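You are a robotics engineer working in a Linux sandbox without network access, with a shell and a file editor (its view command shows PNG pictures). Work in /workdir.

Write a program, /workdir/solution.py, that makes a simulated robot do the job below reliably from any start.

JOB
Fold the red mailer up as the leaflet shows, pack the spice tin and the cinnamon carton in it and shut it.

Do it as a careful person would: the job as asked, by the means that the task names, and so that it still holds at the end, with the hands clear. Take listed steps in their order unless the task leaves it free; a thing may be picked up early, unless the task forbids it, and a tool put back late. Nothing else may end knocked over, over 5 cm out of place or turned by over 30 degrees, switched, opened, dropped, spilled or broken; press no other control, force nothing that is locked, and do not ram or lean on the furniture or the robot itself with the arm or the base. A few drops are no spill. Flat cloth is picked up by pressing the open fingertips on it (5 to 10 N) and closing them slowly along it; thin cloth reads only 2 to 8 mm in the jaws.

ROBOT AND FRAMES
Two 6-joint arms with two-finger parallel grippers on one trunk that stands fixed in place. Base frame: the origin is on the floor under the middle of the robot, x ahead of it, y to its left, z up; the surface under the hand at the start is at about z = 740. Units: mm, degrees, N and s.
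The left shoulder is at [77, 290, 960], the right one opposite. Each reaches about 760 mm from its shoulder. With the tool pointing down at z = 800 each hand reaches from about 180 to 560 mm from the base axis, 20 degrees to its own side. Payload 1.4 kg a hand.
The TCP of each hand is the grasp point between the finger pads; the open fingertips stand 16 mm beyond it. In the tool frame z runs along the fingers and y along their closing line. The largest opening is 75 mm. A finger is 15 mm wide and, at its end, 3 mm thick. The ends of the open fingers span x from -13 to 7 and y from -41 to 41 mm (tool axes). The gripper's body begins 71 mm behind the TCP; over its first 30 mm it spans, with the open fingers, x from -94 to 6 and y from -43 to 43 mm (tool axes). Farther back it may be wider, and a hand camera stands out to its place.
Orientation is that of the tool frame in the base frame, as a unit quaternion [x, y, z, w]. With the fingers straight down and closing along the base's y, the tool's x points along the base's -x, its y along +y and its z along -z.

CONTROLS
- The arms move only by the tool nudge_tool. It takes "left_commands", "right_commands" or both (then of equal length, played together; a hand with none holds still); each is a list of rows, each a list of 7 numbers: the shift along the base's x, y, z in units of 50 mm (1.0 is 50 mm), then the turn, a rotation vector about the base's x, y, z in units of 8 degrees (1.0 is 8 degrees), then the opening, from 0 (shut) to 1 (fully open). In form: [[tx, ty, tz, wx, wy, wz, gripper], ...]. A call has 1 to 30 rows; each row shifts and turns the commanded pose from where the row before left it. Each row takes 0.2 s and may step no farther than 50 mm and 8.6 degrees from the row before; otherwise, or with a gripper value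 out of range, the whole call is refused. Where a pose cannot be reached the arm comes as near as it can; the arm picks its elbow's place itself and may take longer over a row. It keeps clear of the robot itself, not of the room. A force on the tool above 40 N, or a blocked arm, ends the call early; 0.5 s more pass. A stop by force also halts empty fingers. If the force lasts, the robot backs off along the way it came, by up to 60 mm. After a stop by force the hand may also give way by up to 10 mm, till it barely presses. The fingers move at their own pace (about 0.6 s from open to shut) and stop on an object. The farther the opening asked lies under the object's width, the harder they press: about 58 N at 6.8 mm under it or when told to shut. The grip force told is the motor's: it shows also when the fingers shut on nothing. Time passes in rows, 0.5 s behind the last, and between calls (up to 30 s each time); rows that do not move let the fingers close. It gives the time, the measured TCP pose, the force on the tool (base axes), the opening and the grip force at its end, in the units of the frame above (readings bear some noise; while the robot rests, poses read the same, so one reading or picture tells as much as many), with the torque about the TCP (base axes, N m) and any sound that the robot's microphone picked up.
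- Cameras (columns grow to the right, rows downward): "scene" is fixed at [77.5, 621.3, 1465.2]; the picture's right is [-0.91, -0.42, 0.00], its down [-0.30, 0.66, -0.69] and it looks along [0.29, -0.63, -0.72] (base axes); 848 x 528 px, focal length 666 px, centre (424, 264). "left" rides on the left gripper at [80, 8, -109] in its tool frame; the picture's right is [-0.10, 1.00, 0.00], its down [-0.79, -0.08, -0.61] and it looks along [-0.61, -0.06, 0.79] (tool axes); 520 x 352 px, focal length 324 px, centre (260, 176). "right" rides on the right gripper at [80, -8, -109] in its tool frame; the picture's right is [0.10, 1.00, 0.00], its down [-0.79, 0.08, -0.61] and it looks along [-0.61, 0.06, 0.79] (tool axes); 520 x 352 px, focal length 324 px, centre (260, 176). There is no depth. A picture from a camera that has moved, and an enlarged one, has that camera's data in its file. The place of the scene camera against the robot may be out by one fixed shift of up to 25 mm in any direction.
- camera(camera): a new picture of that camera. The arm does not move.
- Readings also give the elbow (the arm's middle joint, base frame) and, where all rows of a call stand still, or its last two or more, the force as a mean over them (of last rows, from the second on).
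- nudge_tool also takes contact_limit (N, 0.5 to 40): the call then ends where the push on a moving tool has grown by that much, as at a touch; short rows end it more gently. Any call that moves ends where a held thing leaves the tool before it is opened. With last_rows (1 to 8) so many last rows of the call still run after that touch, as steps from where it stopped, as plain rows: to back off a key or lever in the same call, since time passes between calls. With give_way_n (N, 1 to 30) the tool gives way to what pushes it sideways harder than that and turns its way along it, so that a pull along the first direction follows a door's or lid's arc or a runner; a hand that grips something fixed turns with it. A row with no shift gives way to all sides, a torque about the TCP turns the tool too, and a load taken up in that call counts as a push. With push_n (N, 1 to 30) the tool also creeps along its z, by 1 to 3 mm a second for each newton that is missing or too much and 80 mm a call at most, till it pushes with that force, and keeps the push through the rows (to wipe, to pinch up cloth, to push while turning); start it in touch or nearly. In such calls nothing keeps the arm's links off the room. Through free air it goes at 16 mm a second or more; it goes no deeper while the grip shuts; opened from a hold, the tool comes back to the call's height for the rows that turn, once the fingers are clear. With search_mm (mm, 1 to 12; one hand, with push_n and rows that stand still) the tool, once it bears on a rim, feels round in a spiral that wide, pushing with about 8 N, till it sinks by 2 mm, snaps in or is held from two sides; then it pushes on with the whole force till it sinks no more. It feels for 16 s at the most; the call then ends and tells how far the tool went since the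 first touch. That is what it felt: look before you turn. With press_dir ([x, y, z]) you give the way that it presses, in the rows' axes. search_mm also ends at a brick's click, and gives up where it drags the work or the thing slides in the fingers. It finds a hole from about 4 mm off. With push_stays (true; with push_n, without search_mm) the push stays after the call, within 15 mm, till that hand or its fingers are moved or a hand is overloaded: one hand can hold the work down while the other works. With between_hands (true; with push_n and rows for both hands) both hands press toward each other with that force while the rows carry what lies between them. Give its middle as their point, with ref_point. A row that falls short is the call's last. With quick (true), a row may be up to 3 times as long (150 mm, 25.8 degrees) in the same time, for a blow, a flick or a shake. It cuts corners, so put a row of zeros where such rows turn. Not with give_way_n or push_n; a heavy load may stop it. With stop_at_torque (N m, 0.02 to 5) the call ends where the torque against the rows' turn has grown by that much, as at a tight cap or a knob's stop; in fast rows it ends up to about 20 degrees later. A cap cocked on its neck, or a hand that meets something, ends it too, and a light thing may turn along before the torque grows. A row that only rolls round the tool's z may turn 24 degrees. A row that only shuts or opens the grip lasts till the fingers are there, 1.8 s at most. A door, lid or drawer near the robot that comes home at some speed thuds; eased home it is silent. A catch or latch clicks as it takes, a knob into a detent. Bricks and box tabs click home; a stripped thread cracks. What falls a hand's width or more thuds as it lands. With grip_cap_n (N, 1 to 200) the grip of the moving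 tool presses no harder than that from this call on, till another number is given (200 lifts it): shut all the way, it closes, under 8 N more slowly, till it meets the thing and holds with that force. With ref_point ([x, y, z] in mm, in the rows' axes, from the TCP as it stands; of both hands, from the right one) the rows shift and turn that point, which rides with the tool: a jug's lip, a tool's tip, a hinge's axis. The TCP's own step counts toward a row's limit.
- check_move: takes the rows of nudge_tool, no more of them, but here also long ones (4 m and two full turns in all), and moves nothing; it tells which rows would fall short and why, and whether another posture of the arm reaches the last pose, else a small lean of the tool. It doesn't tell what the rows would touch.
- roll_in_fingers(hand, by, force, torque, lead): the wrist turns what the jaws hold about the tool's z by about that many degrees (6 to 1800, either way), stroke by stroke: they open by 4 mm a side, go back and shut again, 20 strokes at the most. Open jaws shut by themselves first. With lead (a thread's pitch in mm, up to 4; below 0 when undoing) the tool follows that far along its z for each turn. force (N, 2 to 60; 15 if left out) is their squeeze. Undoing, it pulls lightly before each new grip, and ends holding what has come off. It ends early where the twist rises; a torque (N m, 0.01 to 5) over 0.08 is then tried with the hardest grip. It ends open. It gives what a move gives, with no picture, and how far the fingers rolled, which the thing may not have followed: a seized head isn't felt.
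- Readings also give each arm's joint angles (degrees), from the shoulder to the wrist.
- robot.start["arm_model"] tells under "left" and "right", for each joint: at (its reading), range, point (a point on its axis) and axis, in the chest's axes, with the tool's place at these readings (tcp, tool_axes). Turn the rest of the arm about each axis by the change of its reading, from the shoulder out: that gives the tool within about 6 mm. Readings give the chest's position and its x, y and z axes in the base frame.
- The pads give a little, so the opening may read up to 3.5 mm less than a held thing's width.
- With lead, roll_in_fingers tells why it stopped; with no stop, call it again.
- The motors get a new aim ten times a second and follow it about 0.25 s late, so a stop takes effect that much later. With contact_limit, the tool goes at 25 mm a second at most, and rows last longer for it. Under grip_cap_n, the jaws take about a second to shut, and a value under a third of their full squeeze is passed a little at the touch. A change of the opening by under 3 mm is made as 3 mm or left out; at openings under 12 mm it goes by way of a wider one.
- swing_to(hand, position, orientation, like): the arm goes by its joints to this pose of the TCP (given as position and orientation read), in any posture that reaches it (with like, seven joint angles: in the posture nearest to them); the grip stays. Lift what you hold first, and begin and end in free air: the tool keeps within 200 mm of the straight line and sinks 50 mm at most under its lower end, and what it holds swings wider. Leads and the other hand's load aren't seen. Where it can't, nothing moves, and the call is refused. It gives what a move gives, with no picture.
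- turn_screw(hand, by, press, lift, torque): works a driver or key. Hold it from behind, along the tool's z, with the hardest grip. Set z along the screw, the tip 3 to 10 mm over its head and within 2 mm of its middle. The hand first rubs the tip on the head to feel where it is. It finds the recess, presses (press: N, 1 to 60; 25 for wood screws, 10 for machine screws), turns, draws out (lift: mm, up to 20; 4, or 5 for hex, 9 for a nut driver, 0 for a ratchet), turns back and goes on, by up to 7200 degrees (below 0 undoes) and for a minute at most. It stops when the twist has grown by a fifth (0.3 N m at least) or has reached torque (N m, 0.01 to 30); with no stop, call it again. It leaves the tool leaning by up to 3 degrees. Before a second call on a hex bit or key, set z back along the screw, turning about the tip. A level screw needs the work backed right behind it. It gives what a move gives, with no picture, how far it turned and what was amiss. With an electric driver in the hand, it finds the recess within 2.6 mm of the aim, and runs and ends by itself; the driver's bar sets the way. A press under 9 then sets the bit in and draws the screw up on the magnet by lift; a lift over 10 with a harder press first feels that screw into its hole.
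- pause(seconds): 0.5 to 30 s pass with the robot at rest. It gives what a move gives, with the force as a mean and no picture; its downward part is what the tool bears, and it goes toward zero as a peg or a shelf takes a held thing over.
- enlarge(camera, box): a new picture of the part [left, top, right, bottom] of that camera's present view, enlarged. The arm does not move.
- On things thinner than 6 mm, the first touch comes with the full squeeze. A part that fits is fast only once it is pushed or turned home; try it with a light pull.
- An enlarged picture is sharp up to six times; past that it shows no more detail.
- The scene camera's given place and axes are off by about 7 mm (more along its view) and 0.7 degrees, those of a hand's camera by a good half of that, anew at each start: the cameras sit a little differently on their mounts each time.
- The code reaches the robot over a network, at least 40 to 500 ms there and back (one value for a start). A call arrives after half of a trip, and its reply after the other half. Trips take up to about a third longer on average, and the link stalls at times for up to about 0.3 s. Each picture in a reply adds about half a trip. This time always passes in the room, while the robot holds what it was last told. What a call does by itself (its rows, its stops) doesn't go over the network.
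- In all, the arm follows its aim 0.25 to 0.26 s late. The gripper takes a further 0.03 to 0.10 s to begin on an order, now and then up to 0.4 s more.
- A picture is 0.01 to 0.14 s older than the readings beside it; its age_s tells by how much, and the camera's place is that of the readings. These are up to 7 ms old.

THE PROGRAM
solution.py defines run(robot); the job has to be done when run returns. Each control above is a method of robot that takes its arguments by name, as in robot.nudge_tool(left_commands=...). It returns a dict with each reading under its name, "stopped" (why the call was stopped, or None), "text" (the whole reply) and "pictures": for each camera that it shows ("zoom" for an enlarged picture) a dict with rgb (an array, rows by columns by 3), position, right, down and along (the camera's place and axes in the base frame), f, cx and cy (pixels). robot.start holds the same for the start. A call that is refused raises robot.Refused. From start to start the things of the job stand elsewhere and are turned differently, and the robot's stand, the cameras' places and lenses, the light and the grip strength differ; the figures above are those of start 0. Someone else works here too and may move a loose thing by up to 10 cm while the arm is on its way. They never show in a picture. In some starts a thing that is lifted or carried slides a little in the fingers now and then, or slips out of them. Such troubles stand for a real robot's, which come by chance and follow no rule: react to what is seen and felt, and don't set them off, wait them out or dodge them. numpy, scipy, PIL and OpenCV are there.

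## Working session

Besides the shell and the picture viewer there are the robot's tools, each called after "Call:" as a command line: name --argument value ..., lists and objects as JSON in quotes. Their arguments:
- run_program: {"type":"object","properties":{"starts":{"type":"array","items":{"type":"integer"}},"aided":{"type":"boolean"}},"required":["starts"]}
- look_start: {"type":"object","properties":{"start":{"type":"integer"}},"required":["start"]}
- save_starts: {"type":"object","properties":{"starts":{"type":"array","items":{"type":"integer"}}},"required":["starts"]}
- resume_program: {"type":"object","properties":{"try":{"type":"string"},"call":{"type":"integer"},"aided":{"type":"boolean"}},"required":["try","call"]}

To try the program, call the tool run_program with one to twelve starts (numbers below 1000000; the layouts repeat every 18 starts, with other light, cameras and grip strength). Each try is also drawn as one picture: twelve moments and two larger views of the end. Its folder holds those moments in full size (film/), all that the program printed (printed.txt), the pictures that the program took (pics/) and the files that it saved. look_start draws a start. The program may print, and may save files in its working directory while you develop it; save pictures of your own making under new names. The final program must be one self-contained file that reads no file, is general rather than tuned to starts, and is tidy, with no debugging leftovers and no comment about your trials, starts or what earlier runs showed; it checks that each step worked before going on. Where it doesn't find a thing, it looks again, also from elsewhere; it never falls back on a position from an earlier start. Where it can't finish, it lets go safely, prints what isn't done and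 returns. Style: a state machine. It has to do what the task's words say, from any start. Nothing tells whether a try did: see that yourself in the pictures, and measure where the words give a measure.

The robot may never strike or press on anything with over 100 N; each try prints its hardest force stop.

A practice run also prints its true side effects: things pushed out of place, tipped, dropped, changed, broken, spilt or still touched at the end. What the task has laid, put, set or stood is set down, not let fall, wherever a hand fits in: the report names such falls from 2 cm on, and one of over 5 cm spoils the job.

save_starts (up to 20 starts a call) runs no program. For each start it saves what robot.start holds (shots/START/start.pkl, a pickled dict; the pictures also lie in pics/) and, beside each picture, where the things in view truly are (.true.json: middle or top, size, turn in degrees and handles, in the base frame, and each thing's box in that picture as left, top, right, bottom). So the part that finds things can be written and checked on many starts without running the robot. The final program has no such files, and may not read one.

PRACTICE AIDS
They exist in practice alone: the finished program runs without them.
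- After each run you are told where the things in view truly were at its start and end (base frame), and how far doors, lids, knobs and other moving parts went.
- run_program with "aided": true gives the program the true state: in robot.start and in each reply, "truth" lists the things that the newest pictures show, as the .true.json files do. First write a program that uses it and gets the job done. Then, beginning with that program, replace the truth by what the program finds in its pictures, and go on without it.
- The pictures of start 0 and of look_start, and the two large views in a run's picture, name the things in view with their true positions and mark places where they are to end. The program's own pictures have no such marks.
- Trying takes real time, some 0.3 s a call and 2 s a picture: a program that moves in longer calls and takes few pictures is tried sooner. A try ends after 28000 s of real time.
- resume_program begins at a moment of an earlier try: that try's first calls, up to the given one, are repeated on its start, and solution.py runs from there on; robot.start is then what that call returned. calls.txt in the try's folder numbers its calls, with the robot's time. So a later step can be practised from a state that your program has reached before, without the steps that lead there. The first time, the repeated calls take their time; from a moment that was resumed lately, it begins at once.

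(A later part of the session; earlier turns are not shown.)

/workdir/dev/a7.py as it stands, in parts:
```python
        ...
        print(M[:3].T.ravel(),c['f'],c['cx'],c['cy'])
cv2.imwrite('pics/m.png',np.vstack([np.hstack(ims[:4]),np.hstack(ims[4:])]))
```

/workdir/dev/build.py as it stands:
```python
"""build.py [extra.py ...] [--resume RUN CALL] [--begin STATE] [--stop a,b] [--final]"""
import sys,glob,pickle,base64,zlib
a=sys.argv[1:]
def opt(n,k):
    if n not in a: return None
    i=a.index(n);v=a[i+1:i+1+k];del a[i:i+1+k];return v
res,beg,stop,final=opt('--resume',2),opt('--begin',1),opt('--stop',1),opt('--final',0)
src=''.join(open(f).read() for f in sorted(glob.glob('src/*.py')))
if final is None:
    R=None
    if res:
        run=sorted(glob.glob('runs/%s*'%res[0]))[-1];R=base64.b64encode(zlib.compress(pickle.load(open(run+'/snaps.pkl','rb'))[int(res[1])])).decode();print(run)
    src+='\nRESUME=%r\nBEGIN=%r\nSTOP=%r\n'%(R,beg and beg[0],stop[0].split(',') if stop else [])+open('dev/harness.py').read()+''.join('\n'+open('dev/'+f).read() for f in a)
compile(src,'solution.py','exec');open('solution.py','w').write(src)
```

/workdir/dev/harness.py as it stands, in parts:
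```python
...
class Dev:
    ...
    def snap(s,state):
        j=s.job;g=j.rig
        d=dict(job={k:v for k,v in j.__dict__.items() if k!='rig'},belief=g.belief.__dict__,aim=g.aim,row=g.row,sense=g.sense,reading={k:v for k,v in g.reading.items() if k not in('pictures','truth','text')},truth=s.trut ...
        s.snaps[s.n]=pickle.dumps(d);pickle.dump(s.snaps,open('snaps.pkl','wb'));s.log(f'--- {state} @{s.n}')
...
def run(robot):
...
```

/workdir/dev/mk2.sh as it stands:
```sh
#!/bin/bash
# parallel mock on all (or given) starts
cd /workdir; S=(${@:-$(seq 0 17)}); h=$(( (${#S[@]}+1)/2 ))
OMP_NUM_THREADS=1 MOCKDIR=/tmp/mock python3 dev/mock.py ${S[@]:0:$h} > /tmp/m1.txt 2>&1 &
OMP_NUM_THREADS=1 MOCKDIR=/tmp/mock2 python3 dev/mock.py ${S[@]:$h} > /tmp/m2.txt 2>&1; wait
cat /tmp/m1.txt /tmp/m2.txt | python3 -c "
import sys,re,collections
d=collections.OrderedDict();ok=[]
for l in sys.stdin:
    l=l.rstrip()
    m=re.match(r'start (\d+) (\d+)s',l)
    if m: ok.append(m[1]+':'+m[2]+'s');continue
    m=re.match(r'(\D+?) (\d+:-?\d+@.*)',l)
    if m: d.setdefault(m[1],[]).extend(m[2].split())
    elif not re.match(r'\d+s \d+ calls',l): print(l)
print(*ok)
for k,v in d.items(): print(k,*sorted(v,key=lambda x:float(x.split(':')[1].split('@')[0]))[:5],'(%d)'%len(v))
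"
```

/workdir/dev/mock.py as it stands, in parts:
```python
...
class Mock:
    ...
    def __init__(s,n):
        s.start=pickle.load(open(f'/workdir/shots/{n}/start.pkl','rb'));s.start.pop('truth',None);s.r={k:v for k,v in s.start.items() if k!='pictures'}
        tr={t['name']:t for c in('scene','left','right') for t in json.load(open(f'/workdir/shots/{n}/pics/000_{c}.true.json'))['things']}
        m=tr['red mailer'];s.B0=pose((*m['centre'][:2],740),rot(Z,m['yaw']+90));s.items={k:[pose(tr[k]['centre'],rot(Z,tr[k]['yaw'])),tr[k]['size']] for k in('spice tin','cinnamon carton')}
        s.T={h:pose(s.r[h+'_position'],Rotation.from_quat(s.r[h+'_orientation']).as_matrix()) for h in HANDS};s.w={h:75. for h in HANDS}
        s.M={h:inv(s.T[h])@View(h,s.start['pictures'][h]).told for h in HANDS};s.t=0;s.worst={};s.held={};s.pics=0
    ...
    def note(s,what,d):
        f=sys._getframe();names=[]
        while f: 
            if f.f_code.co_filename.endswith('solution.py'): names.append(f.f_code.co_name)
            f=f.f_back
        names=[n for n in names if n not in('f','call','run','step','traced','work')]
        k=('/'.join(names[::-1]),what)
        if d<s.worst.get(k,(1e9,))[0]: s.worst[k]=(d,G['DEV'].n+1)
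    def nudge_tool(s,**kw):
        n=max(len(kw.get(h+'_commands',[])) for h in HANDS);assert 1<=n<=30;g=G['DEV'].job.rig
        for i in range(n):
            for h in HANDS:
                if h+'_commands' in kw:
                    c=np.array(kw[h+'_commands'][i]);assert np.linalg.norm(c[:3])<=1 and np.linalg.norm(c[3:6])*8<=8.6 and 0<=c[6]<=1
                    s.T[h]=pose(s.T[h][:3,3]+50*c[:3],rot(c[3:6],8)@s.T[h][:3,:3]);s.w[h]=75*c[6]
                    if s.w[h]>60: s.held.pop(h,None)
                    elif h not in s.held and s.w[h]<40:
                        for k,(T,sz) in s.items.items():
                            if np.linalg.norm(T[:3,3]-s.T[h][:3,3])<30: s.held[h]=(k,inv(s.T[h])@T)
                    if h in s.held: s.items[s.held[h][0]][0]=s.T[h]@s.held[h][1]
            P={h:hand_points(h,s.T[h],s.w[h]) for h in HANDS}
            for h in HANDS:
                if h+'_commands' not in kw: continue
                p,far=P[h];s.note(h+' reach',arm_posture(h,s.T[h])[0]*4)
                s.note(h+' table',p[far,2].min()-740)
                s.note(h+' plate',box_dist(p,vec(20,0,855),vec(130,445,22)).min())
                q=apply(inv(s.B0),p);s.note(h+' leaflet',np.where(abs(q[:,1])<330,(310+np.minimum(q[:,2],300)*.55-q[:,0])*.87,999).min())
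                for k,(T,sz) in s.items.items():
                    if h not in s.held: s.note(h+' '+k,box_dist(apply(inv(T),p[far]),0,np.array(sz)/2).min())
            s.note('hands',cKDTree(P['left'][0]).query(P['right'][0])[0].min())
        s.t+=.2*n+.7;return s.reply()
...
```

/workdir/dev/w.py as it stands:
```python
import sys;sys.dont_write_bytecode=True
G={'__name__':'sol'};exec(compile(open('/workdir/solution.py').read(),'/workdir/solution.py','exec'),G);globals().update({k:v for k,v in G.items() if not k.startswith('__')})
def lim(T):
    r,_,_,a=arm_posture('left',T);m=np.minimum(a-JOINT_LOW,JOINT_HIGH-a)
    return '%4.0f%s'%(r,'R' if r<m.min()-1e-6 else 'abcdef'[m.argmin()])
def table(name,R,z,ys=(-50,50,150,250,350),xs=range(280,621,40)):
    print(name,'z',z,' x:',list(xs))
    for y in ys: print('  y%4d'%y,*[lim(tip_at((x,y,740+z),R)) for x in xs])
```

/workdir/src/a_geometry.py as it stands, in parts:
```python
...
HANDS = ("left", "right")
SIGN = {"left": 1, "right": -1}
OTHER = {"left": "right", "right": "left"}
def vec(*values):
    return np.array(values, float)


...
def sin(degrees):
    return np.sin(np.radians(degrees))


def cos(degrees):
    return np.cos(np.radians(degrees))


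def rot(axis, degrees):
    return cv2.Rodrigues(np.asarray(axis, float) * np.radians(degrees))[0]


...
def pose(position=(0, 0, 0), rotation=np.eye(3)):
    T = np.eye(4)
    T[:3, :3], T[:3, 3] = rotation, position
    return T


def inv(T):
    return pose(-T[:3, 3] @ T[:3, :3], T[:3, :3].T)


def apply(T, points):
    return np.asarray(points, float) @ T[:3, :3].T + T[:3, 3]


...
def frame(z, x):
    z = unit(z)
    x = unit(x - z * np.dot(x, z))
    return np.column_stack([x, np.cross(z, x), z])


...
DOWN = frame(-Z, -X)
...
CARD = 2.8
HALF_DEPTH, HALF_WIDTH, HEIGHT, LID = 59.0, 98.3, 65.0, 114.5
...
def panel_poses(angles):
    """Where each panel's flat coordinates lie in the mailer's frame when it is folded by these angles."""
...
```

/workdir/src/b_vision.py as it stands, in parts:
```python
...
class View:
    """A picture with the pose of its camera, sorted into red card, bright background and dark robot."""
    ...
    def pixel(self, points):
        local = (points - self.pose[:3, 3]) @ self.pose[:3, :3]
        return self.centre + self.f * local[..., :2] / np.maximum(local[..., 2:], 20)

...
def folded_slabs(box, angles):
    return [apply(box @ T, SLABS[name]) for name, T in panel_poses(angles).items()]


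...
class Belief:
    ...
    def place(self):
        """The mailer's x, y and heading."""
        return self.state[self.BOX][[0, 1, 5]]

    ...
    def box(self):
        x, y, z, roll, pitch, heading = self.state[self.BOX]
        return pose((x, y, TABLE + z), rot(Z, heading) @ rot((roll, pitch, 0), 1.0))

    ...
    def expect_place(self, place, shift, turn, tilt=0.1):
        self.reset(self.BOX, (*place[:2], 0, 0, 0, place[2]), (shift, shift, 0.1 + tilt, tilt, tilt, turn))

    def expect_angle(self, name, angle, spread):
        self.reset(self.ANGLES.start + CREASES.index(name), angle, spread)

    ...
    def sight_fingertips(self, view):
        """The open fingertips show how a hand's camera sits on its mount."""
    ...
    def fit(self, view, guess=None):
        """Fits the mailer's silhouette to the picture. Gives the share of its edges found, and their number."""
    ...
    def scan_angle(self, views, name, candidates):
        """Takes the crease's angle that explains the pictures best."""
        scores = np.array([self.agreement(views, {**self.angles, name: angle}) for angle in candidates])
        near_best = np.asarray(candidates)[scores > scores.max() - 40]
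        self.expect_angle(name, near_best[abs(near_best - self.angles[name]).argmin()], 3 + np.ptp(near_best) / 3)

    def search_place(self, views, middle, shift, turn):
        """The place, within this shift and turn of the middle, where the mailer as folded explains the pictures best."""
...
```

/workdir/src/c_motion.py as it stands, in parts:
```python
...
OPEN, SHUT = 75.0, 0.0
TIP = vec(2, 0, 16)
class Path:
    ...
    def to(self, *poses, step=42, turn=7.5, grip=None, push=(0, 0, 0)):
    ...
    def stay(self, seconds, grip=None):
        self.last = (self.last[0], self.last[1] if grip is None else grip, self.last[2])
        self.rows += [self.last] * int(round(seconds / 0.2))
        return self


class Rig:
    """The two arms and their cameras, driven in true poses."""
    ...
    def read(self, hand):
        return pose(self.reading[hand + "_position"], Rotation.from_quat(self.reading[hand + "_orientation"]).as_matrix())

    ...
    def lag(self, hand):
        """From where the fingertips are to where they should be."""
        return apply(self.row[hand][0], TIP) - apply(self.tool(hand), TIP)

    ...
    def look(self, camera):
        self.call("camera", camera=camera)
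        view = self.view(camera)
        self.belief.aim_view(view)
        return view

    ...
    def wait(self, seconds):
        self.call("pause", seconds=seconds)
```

Call:
resume_program --try "017_start0" --call 4 --aided true

```text
start 0: the program ran to its end; ended at 14 s after 6 calls; force stops 1, the hardest at 40 N; side effects: parcel is still touched; picture: runs/018_start0/film.png
truly, at the start (base frame, mm): red mailer middle [329.0, -13.0, 741.0], turned -80.0 degrees; spice tin middle [394.0, 370.0, 750.0], turned -121.0 degrees; red mailer inside top [333.0, -12.0, 743.0], turned -80.0 degrees; cinnamon carton middle [460.0, -387.0, 750.0], turned -71.0 degrees; red mailer left outer wall middle [307.0, 116.0, 741.0], turned to -0.0 degrees (shut 90.0, open 0.0); red mailer left wall top middle [301.0, 152.0, 741.0], turned to 0.0 degrees (shut 90.0, open 0.0); red mailer left inner wall middle [295.0, 186.0, 741.0], turned to 0.0 degrees (shut 90.0, open 0.0); red mailer left back ear middle [398.0, 122.0, 741.0], turned to 0.0 degrees (shut 90.0, open 0.0); red mailer left front ear middle [220.0, 92.0, 741.0], turned to -0.0 degrees (shut 90.0, open 0.0); red mailer right outer wall middle [351.0, -142.0, 741.0], turned to -0.0 degrees (shut 90.0, open 0.0); red mailer right front ear middle [260.0, -148.0, 741.0], turned to -0.0 degrees (shut 90.0, open 0.0); red mailer right wall top middle [357.0, -177.0, 741.0], turned to 0.0 degrees (shut 90.0, open 0.0); red mailer right inner wall middle [363.0, -212.0, 741.0], turned to 0.0 degrees (shut 90.0, open 0.0); red mailer front wall middle [239.0, -28.0, 741.0], turned to 0.0 degrees (shut 90.0, open 0.0); red mailer back wall middle [420.0, 2.0, 741.0], turned to -0.0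 degrees (shut 90.0, open 0.0); red mailer right back ear middle [438.0, -117.0, 741.0], turned to 0.0 degrees (shut 90.0, open 0.0)
truly, at the end (base frame, mm): red mailer middle [319.0, -14.0, 741.0], turned -80.0 degrees; spice tin middle [394.0, 370.0, 750.0], turned -121.0 degrees; red mailer inside top [323.0, -13.0, 743.0], turned -80.0 degrees; red mailer left outer wall middle [295.0, 115.0, 742.0], turned to 0.1 degrees (shut 90.0, open 0.0); red mailer right outer wall middle [342.0, -143.0, 742.0], turned to 0.3 degrees (shut 90.0, open 0.0); red mailer left wall top middle [289.0, 150.0, 742.0], turned to -0.0 degrees (shut 90.0, open 0.0); red mailer right wall top middle [348.0, -178.0, 742.0], turned to -0.0 degrees (shut 90.0, open 0.0); red mailer right front ear middle [251.0, -149.0, 742.0], turned to 0.1 degrees (shut 90.0, open 0.0); red mailer left front ear middle [208.0, 90.0, 742.0], turned to 0.0 degrees (shut 90.0, open 0.0); red mailer left back ear middle [386.0, 122.0, 742.0], turned to 0.2 degrees (shut 90.0, open 0.0); red mailer right back ear middle [429.0, -117.0, 742.0], turned to 0.0 degrees (shut 90.0, open 0.0); red mailer front wall middle [229.0, -30.0, 742.0], turned to 0.5 degrees (shut 90.0, open 0.0); red mailer left inner wall middle [283.0, 185.0, 742.0], turned to -0.0 degrees (shut 90.0, open 0.0); red mailer right inner wall middle [355.0, -213.0, 742.0], turned to -0.0 degrees (shut 90.0, open 0.0); red mailer back wall middle [409.0, 3.0, 742.0], turned to 0.0 degrees (shut 90.0, open 0.0); red mailer left lid wing middle [478.0, 128.0, 742.0], turned to 0.0 degrees (shut 90.0, open 0.0)
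truly, parts that move: red mailer left outer wall turns from 90 (shut) to 0 (open) degrees: -0 at the start, -0 to 0.1 on the way, 0.1 at the end; red mailer left wall top turns from 90 (shut) to 0 (open) degrees: 0 at the start, 0 to 0 on the way, -0 at the end; red mailer left inner wall turns from 90 (shut) to 0 (open) degrees: 0 at the start, 0 to 0 on the way, -0 at the end; red mailer left back ear turns from 90 (shut) to 0 (open) degrees: 0 at the start, 0 to 0.2 on the way, 0.2 at the end; red mailer left front ear turns from 90 (shut) to 0 (open) degrees: -0 at the start, -0 to -0 on the way, 0 at the end; red mailer right outer wall turns from 90 (shut) to 0 (open) degrees: -0 at the start, -0 to 0.3 on the way, 0.3 at the end; red mailer right front ear turns from 90 (shut) to 0 (open) degrees: -0 at the start, -0 to 0.1 on the way, 0.1 at the end; red mailer right wall top turns from 90 (shut) to 0 (open) degrees: 0 at the start, 0 to 0 on the way, -0 at the end
<run_path>.Snag: a move ended early: stopped in row 6 (left hand): the force on the tool passed its limit at 40 N (the readings are from after the stop); the co in ['step', 'xdrag', 'drag', 'run']
```

```bash
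cd /workdir && cat > dev/tr.sh <<'E'
#!/bin/bash
# tr.sh [run-prefix] [sed range] [width]
cd /workdir; r=$(ls -d runs/${1:-}* | tail -1); [ "$1" = last ] && r=$(ls -d runs/* | tail -1)
grep -v "^  File\|^    [a-z~^]*[.(^~ ].*(\|^ *[~^]*$" $r/trace.txt | sed -n "${2:-1,\$}p" | sed 's/\[ */[/g; s/  */ /g' | cut -c1-${3:-190}
E
chmod +x dev/tr.sh; dev/tr.sh last 2>/dev/null
```

```text
--- xdrag @4
drag (-30, 0) N=4 mu=0.6 {}
 5 7.2 drag l:[-8 71 5] lag[3 -3 -2] F[-1 3 13] w0 r:[-8 -68 7] lag[3 0 -4] F[-1 0 9] w0 [329 -13 741 10 t0] 
 6 8.3 drag l:[-9 71 6] lag[-6 -1 -3] F[4 4 11] w0 r:[-10 -66 7] lag[-5 0 -4] F[5 -3 6] w0 [329 -13 741 10 t0] 
 7 9.5 drag l:[-11 71 5] lag[-14 0 -3] F[4 2 6] w0 r:[-12 -66 7] lag[-13 1 -4] F[6 -2 5] w0 [328 -13 741 10 t0] 
 8 10.6 drag l:[-22 71 6] lag[-12 2 -3] F[4 0 4] w0 r:[-21 -65 7] lag[-14 2 -4] F[4 -1 4] w0 [321 -14 741 10 t0] 
 9 11.8 drag l:[-31 76 63] lag[-4 -4 0] F[-1 -1 -3] w0 r:[-35 -66 58] lag[1 2 4] F[-1 -1 -2] w0 [319 -14 742 10 t0] 
drag (30, 0) N=4 mu=0.6 {}
 10 13.7 drag l:[-7 70 7] lag[2 -2 -4] F[0 0 1] w0 r:[-11 -69 8] lag[6 1 -5] F[1 1 0] w0 <stopped:stopped in row 6 (left hand): the force on the tool passed its limit at 40 N (the readings a
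Traceback (most recent call last):
<run_path>.Snag: a move ended early: stopped in row 6 (left hand): the force on the tool passed its limit at 40 N (the readings are from after the stop); the commanded pose is now the measur
--- end @10
```

```bash
cd /workdir && cat > src/e_job.py <<'E'


# ---------------------------------------------------------------- hand poses in the mailer's frame
# Poses are written for the left hand; `Job.at` mirrors them for the right.

FLIP = np.diag([1.0, -1, 1, 1])


def flat_hand(lean, swing=0.0, forward=0.0):
    """Fingers closing along v and camera to the front; tipped to the front, leant out, then swung round to the front."""
    return rot(Z, swing) @ rot(X, -lean) @ rot(Y, -forward) @ DOWN


def edge_hand(lean, forward=0.0):
    """Fingers closing along u and camera to the side; leant out to the side, then to the front."""
    return rot(Y, -forward) @ rot(X, -lean) @ frame(-Z, Y)


def tip_at(point, rotation, tip=TIP):
    return pose(np.asarray(point, float) - rotation @ tip, rotation)


def finger(rotation, direction, opening=OPEN):
    """The tip, in the tool's frame, of the finger that lies farther in this direction."""
    return TIP + np.sign(rotation[:, 1] @ direction) * opening / 2 * Y


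def standing(u, v, rotation):
    """The pose with the fingertips' lower corner on the card."""
    return tip_at((u, v, CARD), rotation, vec(0.5 - 5.5 * np.sign(rotation[2, 0]), 0, TIP[2]))


def raised(T, height):
    return pose(height * Z) @ T


def down(newtons):
    return -newtons * Z


# ---------------------------------------------------------------- the job

class Job:
    def __init__(self, robot):
        self.rig = Rig(robot)

    @property
    def belief(self):
        return self.rig.belief

    def at(self, hand, T):
        return self.belief.box @ (T if hand == "left" else FLIP @ T @ FLIP)

    def towards(self, hand, direction):
        return self.belief.box[:3, :3] @ (vec(1, SIGN[hand], 1) * direction)

    def room(self, hand, poses):
        return min(room(hand, self.at(hand, T)) for T in poses)

    def unturned(self, hand):
        """The turn that takes most of the mailer's heading out of a hand's pose."""
        return rot(Z, -0.6 * SIGN[hand] * self.belief.place[2])

    def go(self, hand, *poses, **options):
        return self.rig.path(hand).to(*[self.at(hand, T) for T in poses], **options)

    def press(self, hand, T, newtons, grip=SHUT):
        """The path that comes down gently on the card at T and presses on it."""
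        return (self.go(hand, raised(T, 70), grip=grip).to(self.at(hand, raised(T, 12)))
                .to(self.at(hand, raised(T, -2)), step=5).to(self.at(hand, T), push=down(newtons)))

    def rise(self, hand, height):
        path = self.rig.path(hand)
        return path.to(path.last[0]).to(raised(path.last[0], height))

    def lookout(self, hand):
        return tip_at((-50, 140, 150), self.unturned(hand) @ edge_hand(10))

    def inspect(self, hands=HANDS, shift=6, **expected):
        """Looks at the mailer and measures its place and the creases named, each given as (expected, least, most)."""
        belief, ranges = self.belief, {name.replace("_", " "): angles for name, angles in expected.items()}
        views = [self.rig.look(hand) for hand in hands]
        for name, (angle, _, _) in ranges.items():
            belief.expect_angle(name, angle, 5)
        belief.expect_place(belief.place, shift, shift / 3)
        for _ in range(2):
            if shift > 8:
                belief.expect_place(belief.search_place(views, belief.place, 42, 18), 6, 2)
            for name, (_, least, most) in ranges.items():
                belief.scan_angle(views, name, np.arange(least, most + 1, 4.0))
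        return [belief.fit(view) for view in views]

    def look_over(self, **options):
        self.rig.run(*[self.go(hand, self.lookout(hand), grip=OPEN) for hand in HANDS])
        return self.inspect(**options)

    def prise(self, hand, edge, outward, camera_side, tip_back, rocks, gap):
        """One open finger pins the card, the other pinches a flat flap's edge and rocks it up; it stays a little raised."""
        rig = self.rig
        upright = rot(np.cross(Z, camera_side), tip_back) @ frame(-Z, camera_side)
        pin = edge + (gap - OPEN) * outward + CARD * Z

        def rocked(angle, opening=OPEN):
            return tip_at(pin, rot(np.cross(outward, Z), angle) @ upright, finger(upright, -outward, opening))

        level, bite = rocked(-2.2), OPEN - gap
        rig.run(self.go(hand, raised(level, 100), raised(level, 60), grip=OPEN))
        self.inspect([hand], 8)
        rig.run(self.go(hand, raised(level, 12), step=25))
        trim = pose(rig.lag(hand) * (1, 1, 0))
        for angle in rocks:
            path = rig.path(hand).to(trim @ self.at(hand, level), step=5, push=rig.row[hand][2])
            path.to(path.last[0], push=down(12)).to(trim @ self.at(hand, rocked(-2.2, bite)), push=down(12), grip=bite - 14).stay(1.2)
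            path.to(trim @ self.at(hand, rocked(angle, bite - angle / 8)), push=down(12))
            rig.run(path, grip_cap_n=8)
            rig.run(rig.path(hand).stay(0.4, grip=OPEN).to(trim @ self.at(hand, rocked(angle)), push=down(8)))
        rig.run(self.rise(hand, 15).to(self.at(hand, raised(level, 70))), grip_cap_n=200)

    # ------------------------------------------------------------ states

    def survey(self):
        rig, belief = self.rig, self.belief
        rig.run(*[rig.path(hand).to(pose((340, SIGN[hand] * 140, 1000), DOWN), grip=OPEN) for hand in HANDS])
        views = [rig.look(hand) for hand in HANDS] + [rig.look("scene")]
        for view in views[:2]:
            belief.sight_fingertips(view)
        belief.expect_place(belief.search_place(views, (380, 0, 0), 224, 54), 40, 10)
        for view in views:
            belief.fit(view, belief.search_place([view], belief.place, 42, 6))
        self.bench = vec(np.clip(belief.place[0], 385, 405), 0, 0)
        return "prise_wing"

    def prise_wing(self):
        def merit(option):
            hand, back = option
            poses = [tip_at((190, 110, z), flat_hand(-a, 0, back)) for a, z in ((0, 0), (36, 20), (0, 100))]
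            return min(self.room(hand, poses), 12) - back / 10 + SIGN[hand] * self.belief.place[2] / 5

        hand, back = max(((hand, back) for back in (10, 20, 30, 38, 44) for hand in HANDS), key=merit)
        self.worker = hand
        self.rig.run(*[self.go(side, tip_at((-10, 130, 150), self.unturned(side) @ edge_hand(15))) for side in HANDS])
        self.prise(hand, vec(190, 143.3, 0), Y, -X, back, (14, 36), 7)
        self.belief.expect_angle(hand + " wing", 12, 6)
        return "raise_back"

    def raise_back(self):
        rig, hand, holder = self.rig, self.worker, OTHER[self.worker]
        swing = next((s for s in (0, 10, 20, 30, 40) if self.room(hand, [tip_at((195, 110, 0), flat_hand(50, s))]) > 14), 48)

        def behind(angle, v, radius):
            return tip_at((HALF_DEPTH + radius * cos(angle), v, radius * sin(angle)), flat_hand(50, swing * min(1, 1.3 - angle / 140)))

        def under(v, z):
            return tip_at((193 - (v - 130) * np.tan(np.radians(swing)) / 2, v, z), flat_hand(50, swing))

        rig.run(self.go(hand, under(158, 70), under(158, 15), grip=SHUT),
                self.press(holder, standing(-25, 55, self.unturned(holder) @ edge_hand(28)), 12))
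        rig.run(self.go(hand, under(156, 4), step=6).to(self.at(hand, under(128, 4)), self.at(hand, under(116, 12)), step=8))
        rig.run(self.go(hand, behind(14, 114, 134), behind(28, 112, 134), step=15))
        rig.run(self.go(hand, *[behind(a, 110, 134) for a in (42, 56, 70, 84, 96)], step=30).stay(1.5))
        rig.run(self.go(hand, *[behind(a, 110, 130) for a in (76, 56, 36)], behind(24, 90, 115), behind(24, 65, 100)))
        rig.run(self.rise(holder, 50).to(self.at(holder, tip_at((-15, 170, 70), self.unturned(holder) @ edge_hand(15)))))
        rig.run(self.press(holder, standing(-10, 190, rot(Z, -45) @ DOWN), 14, grip=60))
        rig.run(self.go(hand, *[behind(a, 65, 100) for a in (45, 65, 85, 105, 120, 132, 143)], step=35)
                .to(self.at(hand, behind(143, 65, 100)), push=self.towards(hand, vec(-1.5, 0, -2))))
        rig.wait(5)
        rig.run(self.go(hand, *[behind(a, 65, 105) for a in (125, 105, 85, 64)], behind(64, 180, 105)))
        rig.run(self.rise(holder, 60), self.go(hand, tip_at((60, 210, 130), flat_hand(40, swing)), tip_at((-30, 190, 150), edge_hand(20))))
        self.look_over(shift=12, back=(78, 0, 92), lid=(8, -8, 32), **{hand + " wing": (25, 0, 60)})
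        return "centre"

    def centre(self):
        """Carries the mailer by a wing to where both hands can work on it."""
        rig, hand, belief = self.rig, self.worker, self.belief
        angles = {**belief.angles, "left wing": min(belief.angles[hand + " wing"], 20)}
        wing = panel_poses(angles)["left wing"]
        hold = wing @ tip_at((188, 108, CARD / 2), rot(Y, 90) @ edge_hand(50))
        outside = hold @ pose(-60 * Z)
        rig.run(self.go(hand, pose((-50, 30, 0)) @ outside, outside, grip=OPEN),
                self.go(OTHER[hand], tip_at((-50, 200, 170), self.unturned(OTHER[hand]) @ edge_hand(10))))
        rig.run(self.go(hand, hold, step=25).stay(1.0, grip=SHUT))
        start = self.at(hand, raised(hold, 18))
        belief.expect_place(self.bench, 20, 8)
        rig.run(rig.path(hand).to(start, step=10).to(self.at(hand, raised(hold, 18)), step=15, turn=3).stay(0.4),
                rig.path(OTHER[hand]).stay(0.2).to(self.at(OTHER[hand], tip_at((-50, 200, 170), edge_hand(10))), step=15, turn=3))
        rig.run(self.go(hand, hold, step=6).stay(0.4))
        rig.run(rig.path(hand).stay(0.6, grip=OPEN).to(self.at(hand, outside), self.at(hand, pose((-60, 30, 0)) @ outside)))
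        self.look_over(shift=20, back=(belief.angles["back"], 60, 92), lid=(belief.angles["lid"], -8, 32), **{hand + " wing": (20, 0, 60)})
        return "raise_front"

    def raise_front(self):
        rig, hand, holder = self.rig, "left", "right"
        rig.run(self.press(holder, standing(25, 80, edge_hand(35, 12)), 12))
        self.prise(hand, vec(-124, 65, 0), -X, Y, 15, (12, 24), 5)

        def behind(angle, radius):
            rotation = edge_hand(15, np.interp(angle, (55, 120), (28, 0)))
            return tip_at((-HALF_DEPTH - radius * cos(angle), 65, radius * sin(angle)), rotation, finger(rotation, -X))

        rig.run(self.go(hand, raised(behind(3, 74), 50), raised(behind(3, 74), 10)).to(self.at(hand, behind(3, 72)), step=5))
        rig.run(self.go(hand, *[behind(a, r) for a, r in ((4, 58), (15, 53), (30, 48), (50, 44))], step=8))
        rig.run(self.go(hand, *[behind(a, 44) for a in (75, 100, 122, 143)], step=20)
                .to(self.at(hand, behind(143, 44)), push=self.towards(hand, vec(3, 0, -4))))
        rig.wait(5)
        rig.run(self.go(hand, *[behind(a, 48) for a in (120, 90, 60)], raised(behind(60, 48), 70)))
        rig.run(self.rise(holder, 70))
        self.look_over(front=(78, 0, 100))
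        return "left_ears"

    def hold_front(self, hand):
        """Pinches the front wall upright and presses the mailer down on the table."""
        rig, hold = self.rig, tip_at((-HALF_DEPTH - 1, 52, 36), edge_hand(25, 2))
        rig.run(self.go(hand, raised(hold, 70), grip=50).to(self.at(hand, hold), step=25).stay(1.0, grip=SHUT)
                .to(self.at(hand, hold), push=down(8)))
        self.belief.expect_angle("front", 88, 2)

    def release_front(self, hand):
        path = self.rig.path(hand)
        self.rig.run(path.to(path.last[0]).stay(0.6, grip=45).to(raised(path.last[0], 70)))

    def fold_ears(self, hand):
        rig = self.rig
        self.hold_front(OTHER[hand])
        for wall, end in (("front", -1), ("back", 1)):
            hinge = vec(end * (HALF_DEPTH + 30 * cos(self.belief.angles[wall])), 95, 30)

            def behind(angle, radius=36, gap=5):
                swing = np.interp(angle, (0, 110), (0, 35)) if wall == "back" else 0
                return tip_at(hinge + radius * vec(-end * sin(angle), cos(angle), 0) + gap * vec(end * cos(angle), sin(angle), 0),
                              flat_hand(50, swing))

            start = behind(0, 36, 36 if wall == "front" else 22)
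            rig.run(self.go(hand, pose((0, 60, 40)) @ start, grip=SHUT).to(self.at(hand, start), step=30)
                    .to(*[self.at(hand, behind(a)) for a in (15, 45, 75, 100, 122, 143)], step=16)
                    .to(self.at(hand, behind(143)), push=self.towards(hand, -3 * vec(end * cos(143), sin(143), 0))))
            rig.wait(4)
            rig.run(self.go(hand, behind(115), behind(85), behind(65, 40, 20), tip_at((end * 10, 190, 65), flat_hand(50))))
            self.belief.expect_angle(f"{hand} {wall} ear", 78, 8)
        rig.run(self.go(hand, self.lookout(hand), grip=OPEN))
        self.inspect([hand], **{f"{hand} {wall} ear": (78, 0, 110) for wall in ("front", "back")})

    def left_ears(self):
        self.fold_ears("left")
        self.release_front("right")
        self.look_over(front=(80, 60, 100))
        return "right_ears"

    def right_ears(self):
        self.fold_ears("right")
        return "right_wall"

    def roll_wall(self, hand):
        rig, holder = self.rig, OTHER[hand]
        held = rig.row[holder][0]

        def jaws(outer, inner, forward=20):
            """The pose and opening that put the two fingertips at these (v, z)."""
            span = vec(*outer) - inner
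            return tip_at((-8, *(outer + vec(*inner)) / 2), flat_hand(np.degrees(np.arctan2(-span[1], span[0])), 0, forward)), np.hypot(*span)

        def under(angle, radius):
            return tip_at((-8, HALF_WIDTH + radius * cos(angle), radius * sin(angle)), flat_hand(50, 0, angle / 5))

        rig.run(rig.path(holder).to(held).to(raised(held, 40), step=10), self.go(hand, raised(under(2, 175), 90), raised(under(2, 175), 10), grip=SHUT))
        rig.run(self.go(hand, under(4, 150), under(5, 112), step=15))
        rig.run(rig.path(holder).to(held, step=8).to(held, push=down(8)), self.go(hand, under(15, 112), under(30, 108), step=8))
        path = self.go(hand, under(50, 108), step=20)
        for outer, inner in (((133, 32), (163, 87)),):
            pass
        return None

    def right_wall(self):
        self.roll_wall("right")
        return None

    def step(self, state):
        return getattr(self, state)()

    def work(self, state="survey"):
        while state:
            state = self.step(state)
E
python3 dev/build.py --stop right_wall; dev/mk2.sh
```

```text
start 0 sol.Snag: the left hand cannot reach [393. 175. 815.] in ['step', 'centre', 'run', 'aims']
start 1 sol.Snag: the right hand cannot reach [ 368. -257.  800.] in ['step', 'centre', 'run', 'aims']
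start 2 sol.Snag: the left hand cannot reach [338. 259. 789.] in ['step', 'centre', 'run', 'aims']
start 3 sol.Snag: the left hand cannot reach [420. 223. 849.] in ['step', 'centre', 'run', 'aims']
start 4 sol.Snag: the left hand cannot reach [441. 197. 849.] in ['step', 'centre', 'run', 'aims']
start 5 sol.Snag: the right hand cannot reach [ 390. -145.  789.] in ['step', 'centre', 'run', 'aims']
start 6 sol.Snag: the right hand cannot reach [ 388. -167.  789.] in ['step', 'centre', 'run', 'aims']
start 7 sol.Snag: the right hand cannot reach [ 375. -211.  789.] in ['step', 'centre', 'run', 'aims']
start 8 sol.Snag: the left hand cannot reach [382. 231. 768.] in ['step', 'centre', 'run', 'aims']
start 9 sol.Snag: the right hand cannot reach [ 382. -143.  803.] in ['step', 'centre', 'run', 'aims']
start 10 sol.Snag: the left hand cannot reach [427. 107. 766.] in ['step', 'centre', 'run', 'aims']
start 11 sol.Snag: the left hand cannot reach [421. 252. 849.] in ['step', 'centre', 'run', 'aims']
start 12 sol.Snag: the left hand cannot reach [421. 263. 842.] in ['step', 'centre', 'run', 'aims']
start 13 sol.Snag: the left hand cannot reach [668. 151. 754.] in ['step', 'raise_back', 'run', 'aims']
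start 14 sol.Snag: the right hand cannot reach [ 357. -261.  800.] in ['step', 'centre', 'run', 'aims']
start 15 sol.Snag: the right hand cannot reach [ 386. -207.  799.] in ['step', 'centre', 'run', 'aims']
start 16 sol.Snag: the left hand cannot reach [220. 182. 810.] in ['step', 'raise_back', 'run', 'aims']
start 17 sol.Snag: the right hand cannot reach [ 409. -323.  849.] in ['step', 'centre', 'run', 'aims']

raise_back right plate 14:-13@21 7:-9@21 1:-7@21 6:-2@21 5:-1@21 (7)
raise_back right cinnamon carton 9:6@15 1:8@15 6:9@15 (3)
raise_back left plate 2:-16@21 10:-14@21 8:3@21 (3)
raise_back left spice tin 2:7@15 10:8@15 11:9@15 3:10@15 12:10@15 (6)
prise_wing/prise hands 10:22@13 (1)
centre left table 10:-48@29 (1)
centre left plate 10:4@28 (1)
centre left leaflet 10:-98@28 (1)
centre left spice tin 10:-4@28 (1)
prise_wing/prise left reach 13:9@11 (1)
raise_back left reach 13:7@14 (1)
```

```bash
cd /workdir && python3 - <<'E'
p='src/e_job.py';s=open(p).read()
s=s.replace('''        views = [self.rig.look(hand) for hand in hands]
        for name, (angle, _, _) in ranges.items():
            belief.expect_angle(name, angle, 5)
''','''        for name, (angle, _, _) in ranges.items():
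            belief.expect_angle(name, angle, 5)
        views = [self.rig.look(hand) for hand in hands]
''')
s=s.replace('''for a, z in ((0, 0), (36, 20), (0, 100))]
''','''for a, z in ((0, 0), (36, 20), (0, 100))]
            poses.append(tip_at((200, 116, 0), flat_hand(50, 48)))
''')
s=s.replace('''        def behind(angle, v, radius):
            return tip_at((HALF_DEPTH + radius * cos(angle), v, radius * sin(angle)), flat_hand(50, swing * min(1, 1.3 - angle / 140)))
''','''        last_swing = max((10, -5, -20, -35, -50), key=lambda s: min(self.room(hand, [tip_at((-25, 65, 60), flat_hand(50, s))]), 12))

        def behind(angle, v, radius):
            return tip_at((HALF_DEPTH + radius * cos(angle), v, radius * sin(angle)),
                          flat_hand(50, np.interp(angle, (40, 90, 135), (swing, swing * 0.6, last_swing))))
''')
s=s.replace("tip_at((60, 210, 130), flat_hand(40, swing)), tip_at((-30, 190, 150), edge_hand(20))))","tip_at((60, 210, 130), flat_hand(40, swing))))")
open(p,'w').write(s)
E
python3 dev/build.py --stop right_wall; dev/mk2.sh
```

```text
start 13 sol.Snag: the left hand cannot reach [668. 151. 754.] in ['step', 'raise_back', 'run', 'aims']
0:173s 1:177s 2:177s 3:173s 4:175s 5:176s 6:177s 7:176s 8:177s 9:175s 10:178s 11:175s 12:175s 14:177s 15:174s 16:179s 17:176s
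raise_back right cinnamon carton 9:6@15 1:8@15 6:9@15 (3)
raise_back left spice tin 2:7@15 10:8@15 11:9@15 3:10@15 12:10@15 (6)
left_ears/fold_ears left leaflet 10:-80@58 2:-1@58 8:4@58 (3)
right_ears/fold_ears right leaflet 5:7@71 6:11@71 (2)
prise_wing/prise hands 10:22@13 (1)
prise_wing/prise left reach 13:9@11 (1)
raise_back left reach 13:7@14 (1)
raise_back left plate 16:6@21 (1)
centre left plate 16:4@29 (1)
```

```bash
cd /workdir && python3 - <<'E'
exec(open('/workdir/dev/w.py').read())
import pickle
ims=[]
for n in range(18):
    s=pickle.load(open(f'shots/{n}/start.pkl','rb'));v=View('scene',s['pictures']['scene'])
    ys,xs=np.meshgrid(np.arange(700,-700,-5.),np.arange(950,50,-5.))
    im=cv2.remap(s['pictures']['scene']['rgb'],*[v.pixel(np.dstack([xs,ys,740+0*xs]))[...,i].astype(np.float32) for i in(0,1)],cv2.INTER_LINEAR)
    im=np.ascontiguousarray(im[...,::-1]);im=np.clip(im*(200/np.percentile(im,97)),0,255).astype(np.uint8)
    P=lambda x,y:(int((700-y)/5),int((950-x)/5))
    cv2.rectangle(im,P(455,236),P(335,-236),(0,255,255),1);cv2.putText(im,str(n),(3,14),0,.5,(0,255,255),1);ims.append(im)
ims+= [ims[0]*0]*2
cv2.imwrite('pics/m.png',np.vstack([np.hstack(ims[i:i+5]) for i in range(0,20,5)]))
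E
```

```text
(no output)
```

View /workdir/pics/m.png

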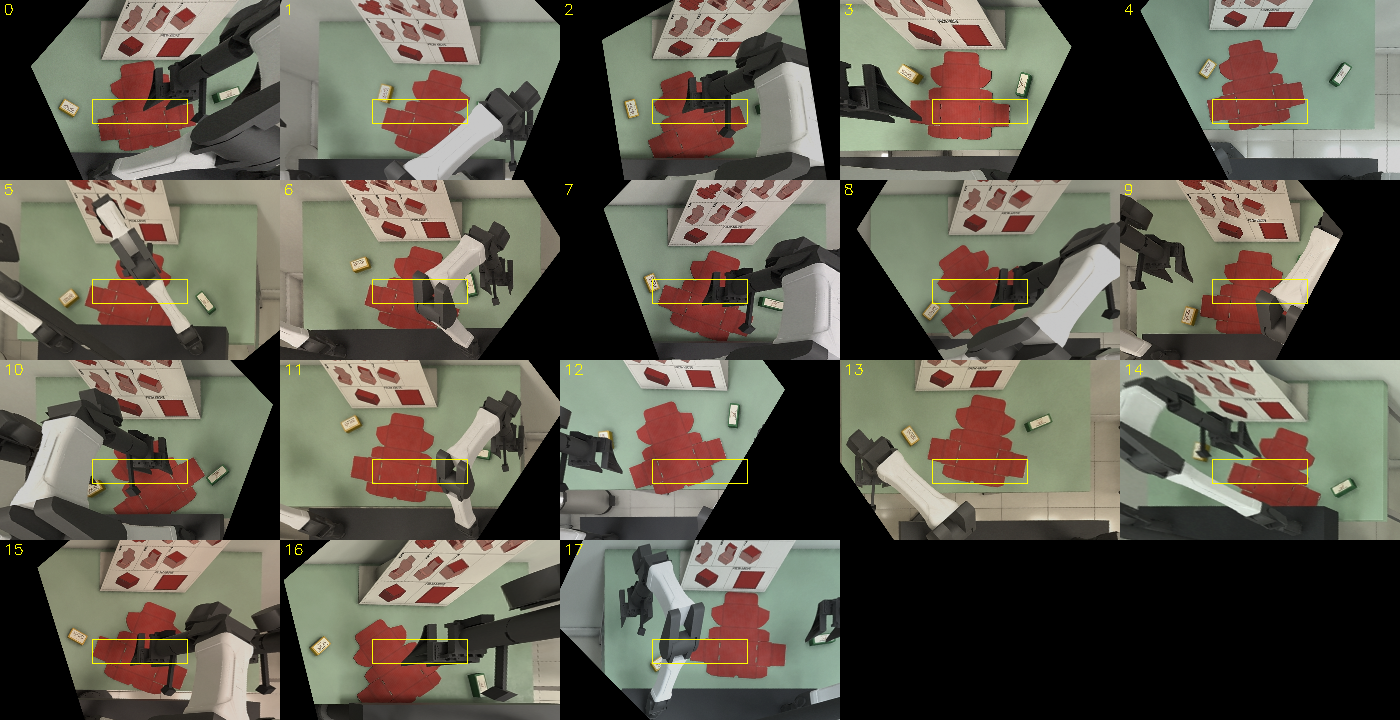

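```bash
cd /workdir && python3 - <<'E'
p='dev/mock.py';s=open(p).read()
s=s.replace("q=apply(inv(s.B0),p);s.note(h+' leaflet',np.where(abs(q[:,1])<330,(310+np.minimum(q[:,2],300)*.55-q[:,0])*.87,999).min())","s.note(h+' leaflet',np.where(abs(p[:,1])<330,(np.vstack(np.concatenate(folded_slabs(s.B0,{}),1))[:,0].max()+15+np.minimum(p[:,2]-740,300)*.55-p[:,0])*.87,999).min())")
open(p,'w').write(s)
p='src/e_job.py';s=open(p).read()
s=s.replace("self.bench = vec(np.clip(belief.place[0], 385, 405), 0, 0)","nearest = min(solid[..., 0].min() for solid in folded_slabs(belief.box, {}))\n        self.bench = vec(max(385, nearest + 130), 0, 0)")
open(p,'w').write(s)
exec(open('/workdir/dev/w.py').read())
for place in ((464,43,-12),(432,31,11),(424,91,18)):
  B=pose((*place[:2],740),rot(Z,place[2]))
  for h in HANDS:
    f=lambda T:room(h,B@(T if h=='left' else FLIP@T@FLIP))
    print(place,h,[[round(f(tip_at((190,110,z),flat_hand(-a,0,b)))) for a,z in((0,0),(36,20),(0,100))] for b in(20,30,44)],[round(f(tip_at((200,116,0),flat_hand(50,s)))) for s in(20,30,40,48)])
E
```

```text
(464, 43, -12) left [[-37, -50, -44], [-14, -26, -21], [14, 5, 9]] [-55, -36, -19, -6]
(464, 43, -12) right [[-19, -67, -27], [0, -47, -8], [24, -17, 19]] [12, 26, 38, 42]
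(432, 31, 11) left [[6, -34, -3], [26, -13, 18], [52, 18, 46]] [23, 39, 53, 49]
(432, 31, 11) right [[-34, -58, -41], [-12, -35, -19], [16, -3, 11]] [-36, -19, -3, 8]
(424, 91, 18) left [[26, -14, 16], [46, 7, 37], [69, 38, 66]] [39, 50, 57, 50]
(424, 91, 18) right [[-53, -77, -60], [-32, -53, -38], [-4, -22, -8]] [-55, -38, -22, -11]
```

```bash
cd /workdir && python3 - <<'E'
p='src/e_job.py';s=open(p).read()
s=s.replace("for a, z in ((0, 0), (36, 20), (0, 100))]","for a, z in ((0, 0), (20, 12), (0, 100))]")
s=s.replace("for back in (10, 20, 30, 38, 44) for hand","for back in (10, 20, 30, 38, 46) for hand")
s=s.replace("        for angle in rocks:\n","        for most in rocks:\n            angle = next((a for a in range(most, 14, -4) if self.room(hand, [rocked(a)]) > 5), 14)\n")
s=s.replace('''        self.belief.expect_angle(hand + " wing", 12, 6)
''','''        self.inspect([hand], 4, **{hand + " wing": (8, 0, 60)})
''')
open(p,'w').write(s)
E
python3 dev/build.py --stop right_wall; dev/mk2.sh
```

```text
start 13 sol.Snag: the left hand cannot reach [540. 204. 820.] in ['step', 'left_ears', 'fold_ears', 'run', 'aims']
0:173s 1:178s 2:178s 3:174s 4:175s 5:176s 6:177s 7:176s 8:177s 9:175s 10:178s 11:175s 12:176s 14:178s 15:174s 16:179s 17:177s
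raise_back right cinnamon carton 9:7@16 1:8@16 6:9@16 (3)
raise_back left spice tin 2:8@16 10:9@16 3:10@16 12:10@16 (4)
prise_wing/prise right reach 11:8@11 13:8@11 (2)
prise_wing/prise left reach 12:9@11 (1)
raise_back left plate 16:6@22 (1)
centre left plate 16:4@30 (1)
```

```bash
cd /workdir && sed -i 's/swing = np.interp(angle, (0, 110), (0, 35)) if wall == "back" else 0/swing = np.interp(angle, (0, 110), (14, 35)) if wall == "back" else 0/; s/start = behind(0, 36, 36 if wall == "front" else 22)/start = behind(0, 36, 36 if wall == "front" else 26)/' src/e_job.py && python3 dev/build.py --stop right_wall; dev/mk2.sh 13 4
```

```text
13:174s 4:175s
prise_wing/prise right reach 13:8@11 (1)
```

Call:
run_program --starts '[0]' --aided true

```text
start 0: the program ran to its end; ended at 63 s after 28 calls; force stops 0; side effects: none; picture: runs/019_start0/film.png
truly, at the start (base frame, mm): red mailer middle [329.0, -13.0, 741.0], turned -80.0 degrees; spice tin middle [394.0, 370.0, 750.0], turned -121.0 degrees; red mailer inside top [333.0, -12.0, 743.0], turned -80.0 degrees; cinnamon carton middle [460.0, -387.0, 750.0], turned -71.0 degrees; red mailer left outer wall middle [307.0, 116.0, 741.0], turned to -0.0 degrees (shut 90.0, open 0.0); red mailer left wall top middle [301.0, 152.0, 741.0], turned to 0.0 degrees (shut 90.0, open 0.0); red mailer left inner wall middle [295.0, 186.0, 741.0], turned to 0.0 degrees (shut 90.0, open 0.0); red mailer left back ear middle [398.0, 122.0, 741.0], turned to 0.0 degrees (shut 90.0, open 0.0); red mailer left front ear middle [220.0, 92.0, 741.0], turned to -0.0 degrees (shut 90.0, open 0.0); red mailer right outer wall middle [351.0, -142.0, 741.0], turned to -0.0 degrees (shut 90.0, open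 0.0); red mailer right front ear middle [260.0, -148.0, 741.0], turned to -0.0 degrees (shut 90.0, open 0.0); red mailer right wall top middle [357.0, -177.0, 741.0], turned to 0.0 degrees (shut 90.0, open 0.0); red mailer right inner wall middle [363.0, -212.0, 741.0], turned to 0.0 degrees (shut 90.0, open 0.0); red mailer front wall middle [239.0, -28.0, 741.0], turned to 0.0 degrees (shut 90.0, open 0.0); red mailer back wall middle [420.0, 2.0, 741.0], turned to -0.0 degrees (shut 90.0, open 0.0); red mailer right back ear middle [438.0, -117.0, 741.0], turned to 0.0 degrees (shut 90.0, open 0.0)
truly, at the end (base frame, mm): red mailer middle [332.0, -12.0, 742.0], turned -82.0 degrees; spice tin middle [394.0, 370.0, 750.0], turned -121.0 degrees; red mailer inside top [336.0, -11.0, 743.0], turned -82.0 degrees; cinnamon carton middle [460.0, -387.0, 750.0], turned -71.0 degrees; red mailer left front ear middle [225.0, 95.0, 742.0], turned to 0.0 degrees (shut 90.0, open 0.0); red mailer right outer wall middle [351.0, -141.0, 742.0], turned to -0.0 degrees (shut 90.0, open 0.0); red mailer right wall top middle [357.0, -177.0, 742.0], turned to -0.1 degrees (shut 90.0, open 0.0); red mailer right front ear middle [261.0, -145.0, 742.0], turned to 0.0 degrees (shut 90.0, open 0.0); red mailer left outer wall middle [313.0, 118.0, 742.0], turned to 0.0 degrees (shut 90.0, open 0.0); red mailer left wall top middle [308.0, 154.0, 742.0], turned to -0.0 degrees (shut 90.0, open 0.0); red mailer right inner wall middle [362.0, -211.0, 741.0], turned to 0.1 degrees (shut 90.0, open 0.0); red mailer left inner wall middle [302.0, 188.0, 742.0], turned to -0.0 degrees (shut 90.0, open 0.0); red mailer right back ear middle [439.0, -118.0, 742.0], turned to 0.0 degrees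 (shut 90.0, open 0.0); red mailer left back ear middle [403.0, 122.0, 742.0], turned to 0.1 degrees (shut 90.0, open 0.0); red mailer front wall middle [242.0, -25.0, 742.0], turned to 0.1 degrees (shut 90.0, open 0.0); red mailer back wall middle [423.0, 2.0, 742.0], turned to 0.3 degrees (shut 90.0, open 0.0)
truly, parts that move: red mailer left outer wall turns from 90 (shut) to 0 (open) degrees: -0 at the start, -0 to 0.1 on the way, 0 at the end; red mailer left wall top turns from 90 (shut) to 0 (open) degrees: 0 at the start, 0 to 0 on the way, -0 at the end; red mailer left inner wall turns from 90 (shut) to 0 (open) degrees: 0 at the start, 0 to 0 on the way, -0 at the end; red mailer left back ear turns from 90 (shut) to 0 (open) degrees: 0 at the start, 0 to 0.1 on the way, 0.1 at the end; red mailer left front ear turns from 90 (shut) to 0 (open) degrees: -0 at the start, -0 to -0 on the way, 0 at the end; red mailer right outer wall turns from 90 (shut) to 0 (open) degrees: -0 at the start, -0 to 0.1 on the way, -0 at the end; red mailer right front ear turns from 90 (shut) to 0 (open) degrees: -0 at the start, -0 to -0 on the way, 0 at the end; red mailer right wall top turns from 90 (shut) to 0 (open) degrees: 0 at the start, -0.1 to 0 on the way, -0.1 at the end
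<run_path>.Snag: the left hand cannot reach [402. 167. 821.] in ['step', 'centre', 'run', 'aims']
```

```bash
cd /workdir && dev/tr.sh last '14,$' 170 2>/dev/null | grep -v " camera "
```

```text
 8 12.3 prise l:[189 114 14] lag[1 -1 0] F[0 0 1] w75 [329 -13 741 10 t0] 
 9 16.7 prise l:[186 107 11] lag[5 -1 0] F[-2 3 12] w56 [330 -11 742 10 t0] LLW=2
 10 18.3 prise l:[187 116 15] lag[4 -6 -3] F[3 -3 8] w74 [330 -11 742 10 t0] LLW=2
 11 22.6 prise l:[186 109 16] lag[5 -5 0] F[-3 4 12] w54 [330 -11 742 10 t0] LLW=9
 12 24.1 prise l:[187 118 23] lag[5 -9 -5] F[3 -4 9] w74 [330 -11 742 10 t0] LLW=9
 13 26.2 prise l:[188 113 69] lag[2 0 3] F[7 -4 -1] w75 [330 -11 742 10 t0] LLW=9
 fit 0.78/49 [334.5 -16.2 9.4] lw=8
--- raise_back @14
 15 29.6 raise_back l:[193 159 15] lag[0 -1 0] F[0 0 1] w0 r:[-25 -53 6] lag[0 2 -1] F[0 -1 15] w0 [330 -11 741 10 t0] LLW=9
 16 32.0 raise_back l:[194 127 5] lag[-1 -11 7] F[3 3 -2] w0 [332 -12 741 8 t0] LLW=17
 17 33.9 raise_back l:[176 117 55] lag[1 -5 8] F[-5 0 0] w0 [332 -12 741 8 t0] LLW=19
 18 38.0 raise_back l:[44 109 131] lag[1 1 2] F[3 0 -1] w0 [332 -12 741 8 t0] LLW=19
 19 40.4 raise_back l:[151 65 41] lag[-1 0 0] F[4 -1 -1] w0 [332 -11 741 8 t0] LLW=19
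 20 42.7 raise_back r:[-14 -172 67] lag[-1 2 3] F[-2 0 -2] w0 [332 -11 741 8 t0] LLW=19
 21 46.5 raise_back r:[-12 -190 3] lag[1 -1 0] F[-1 0 15] w60 [332 -11 742 8 t0] LLW=19
 22 49.0 raise_back l:[-31 72 54] lag[10 -7 6] F[-1 1 1] w0 [332 -11 742 8 t0] LLW=19
 23 54.7 pause [332 -11 742 8 t0] LLW=19
 24 57.1 raise_back l:[105 179 91] lag[0 1 3] F[0 -1 -2] w0 [332 -11 742 8 t0] LLW=19
 25 59.1 raise_back l:[57 207 128] lag[3 3 2] F[2 0 0] w0 r:[-10 -191 64] lag[-1 0 -1] F[-1 -1 -2] w60 [332 -12 742 8 t0] LLW=19
 26 62.7 look_over l:[-50 141 150] lag[0 -1 0] F[2 -2 1] w75 r:[-49 -141 149] lag[-1 1 1] F[2 0 0] w75 [332 -12 742 8 t0] LLW=19
 fit 0.99/148 [332.2 -21. 8.1] lw=23
 fit 1.00/180 [331.2 -16.4 8.6] lw=20
--- centre @28
Traceback (most recent call last):
<run_path>.Snag: the left hand cannot reach [402. 167. 821.]
--- end @28
```

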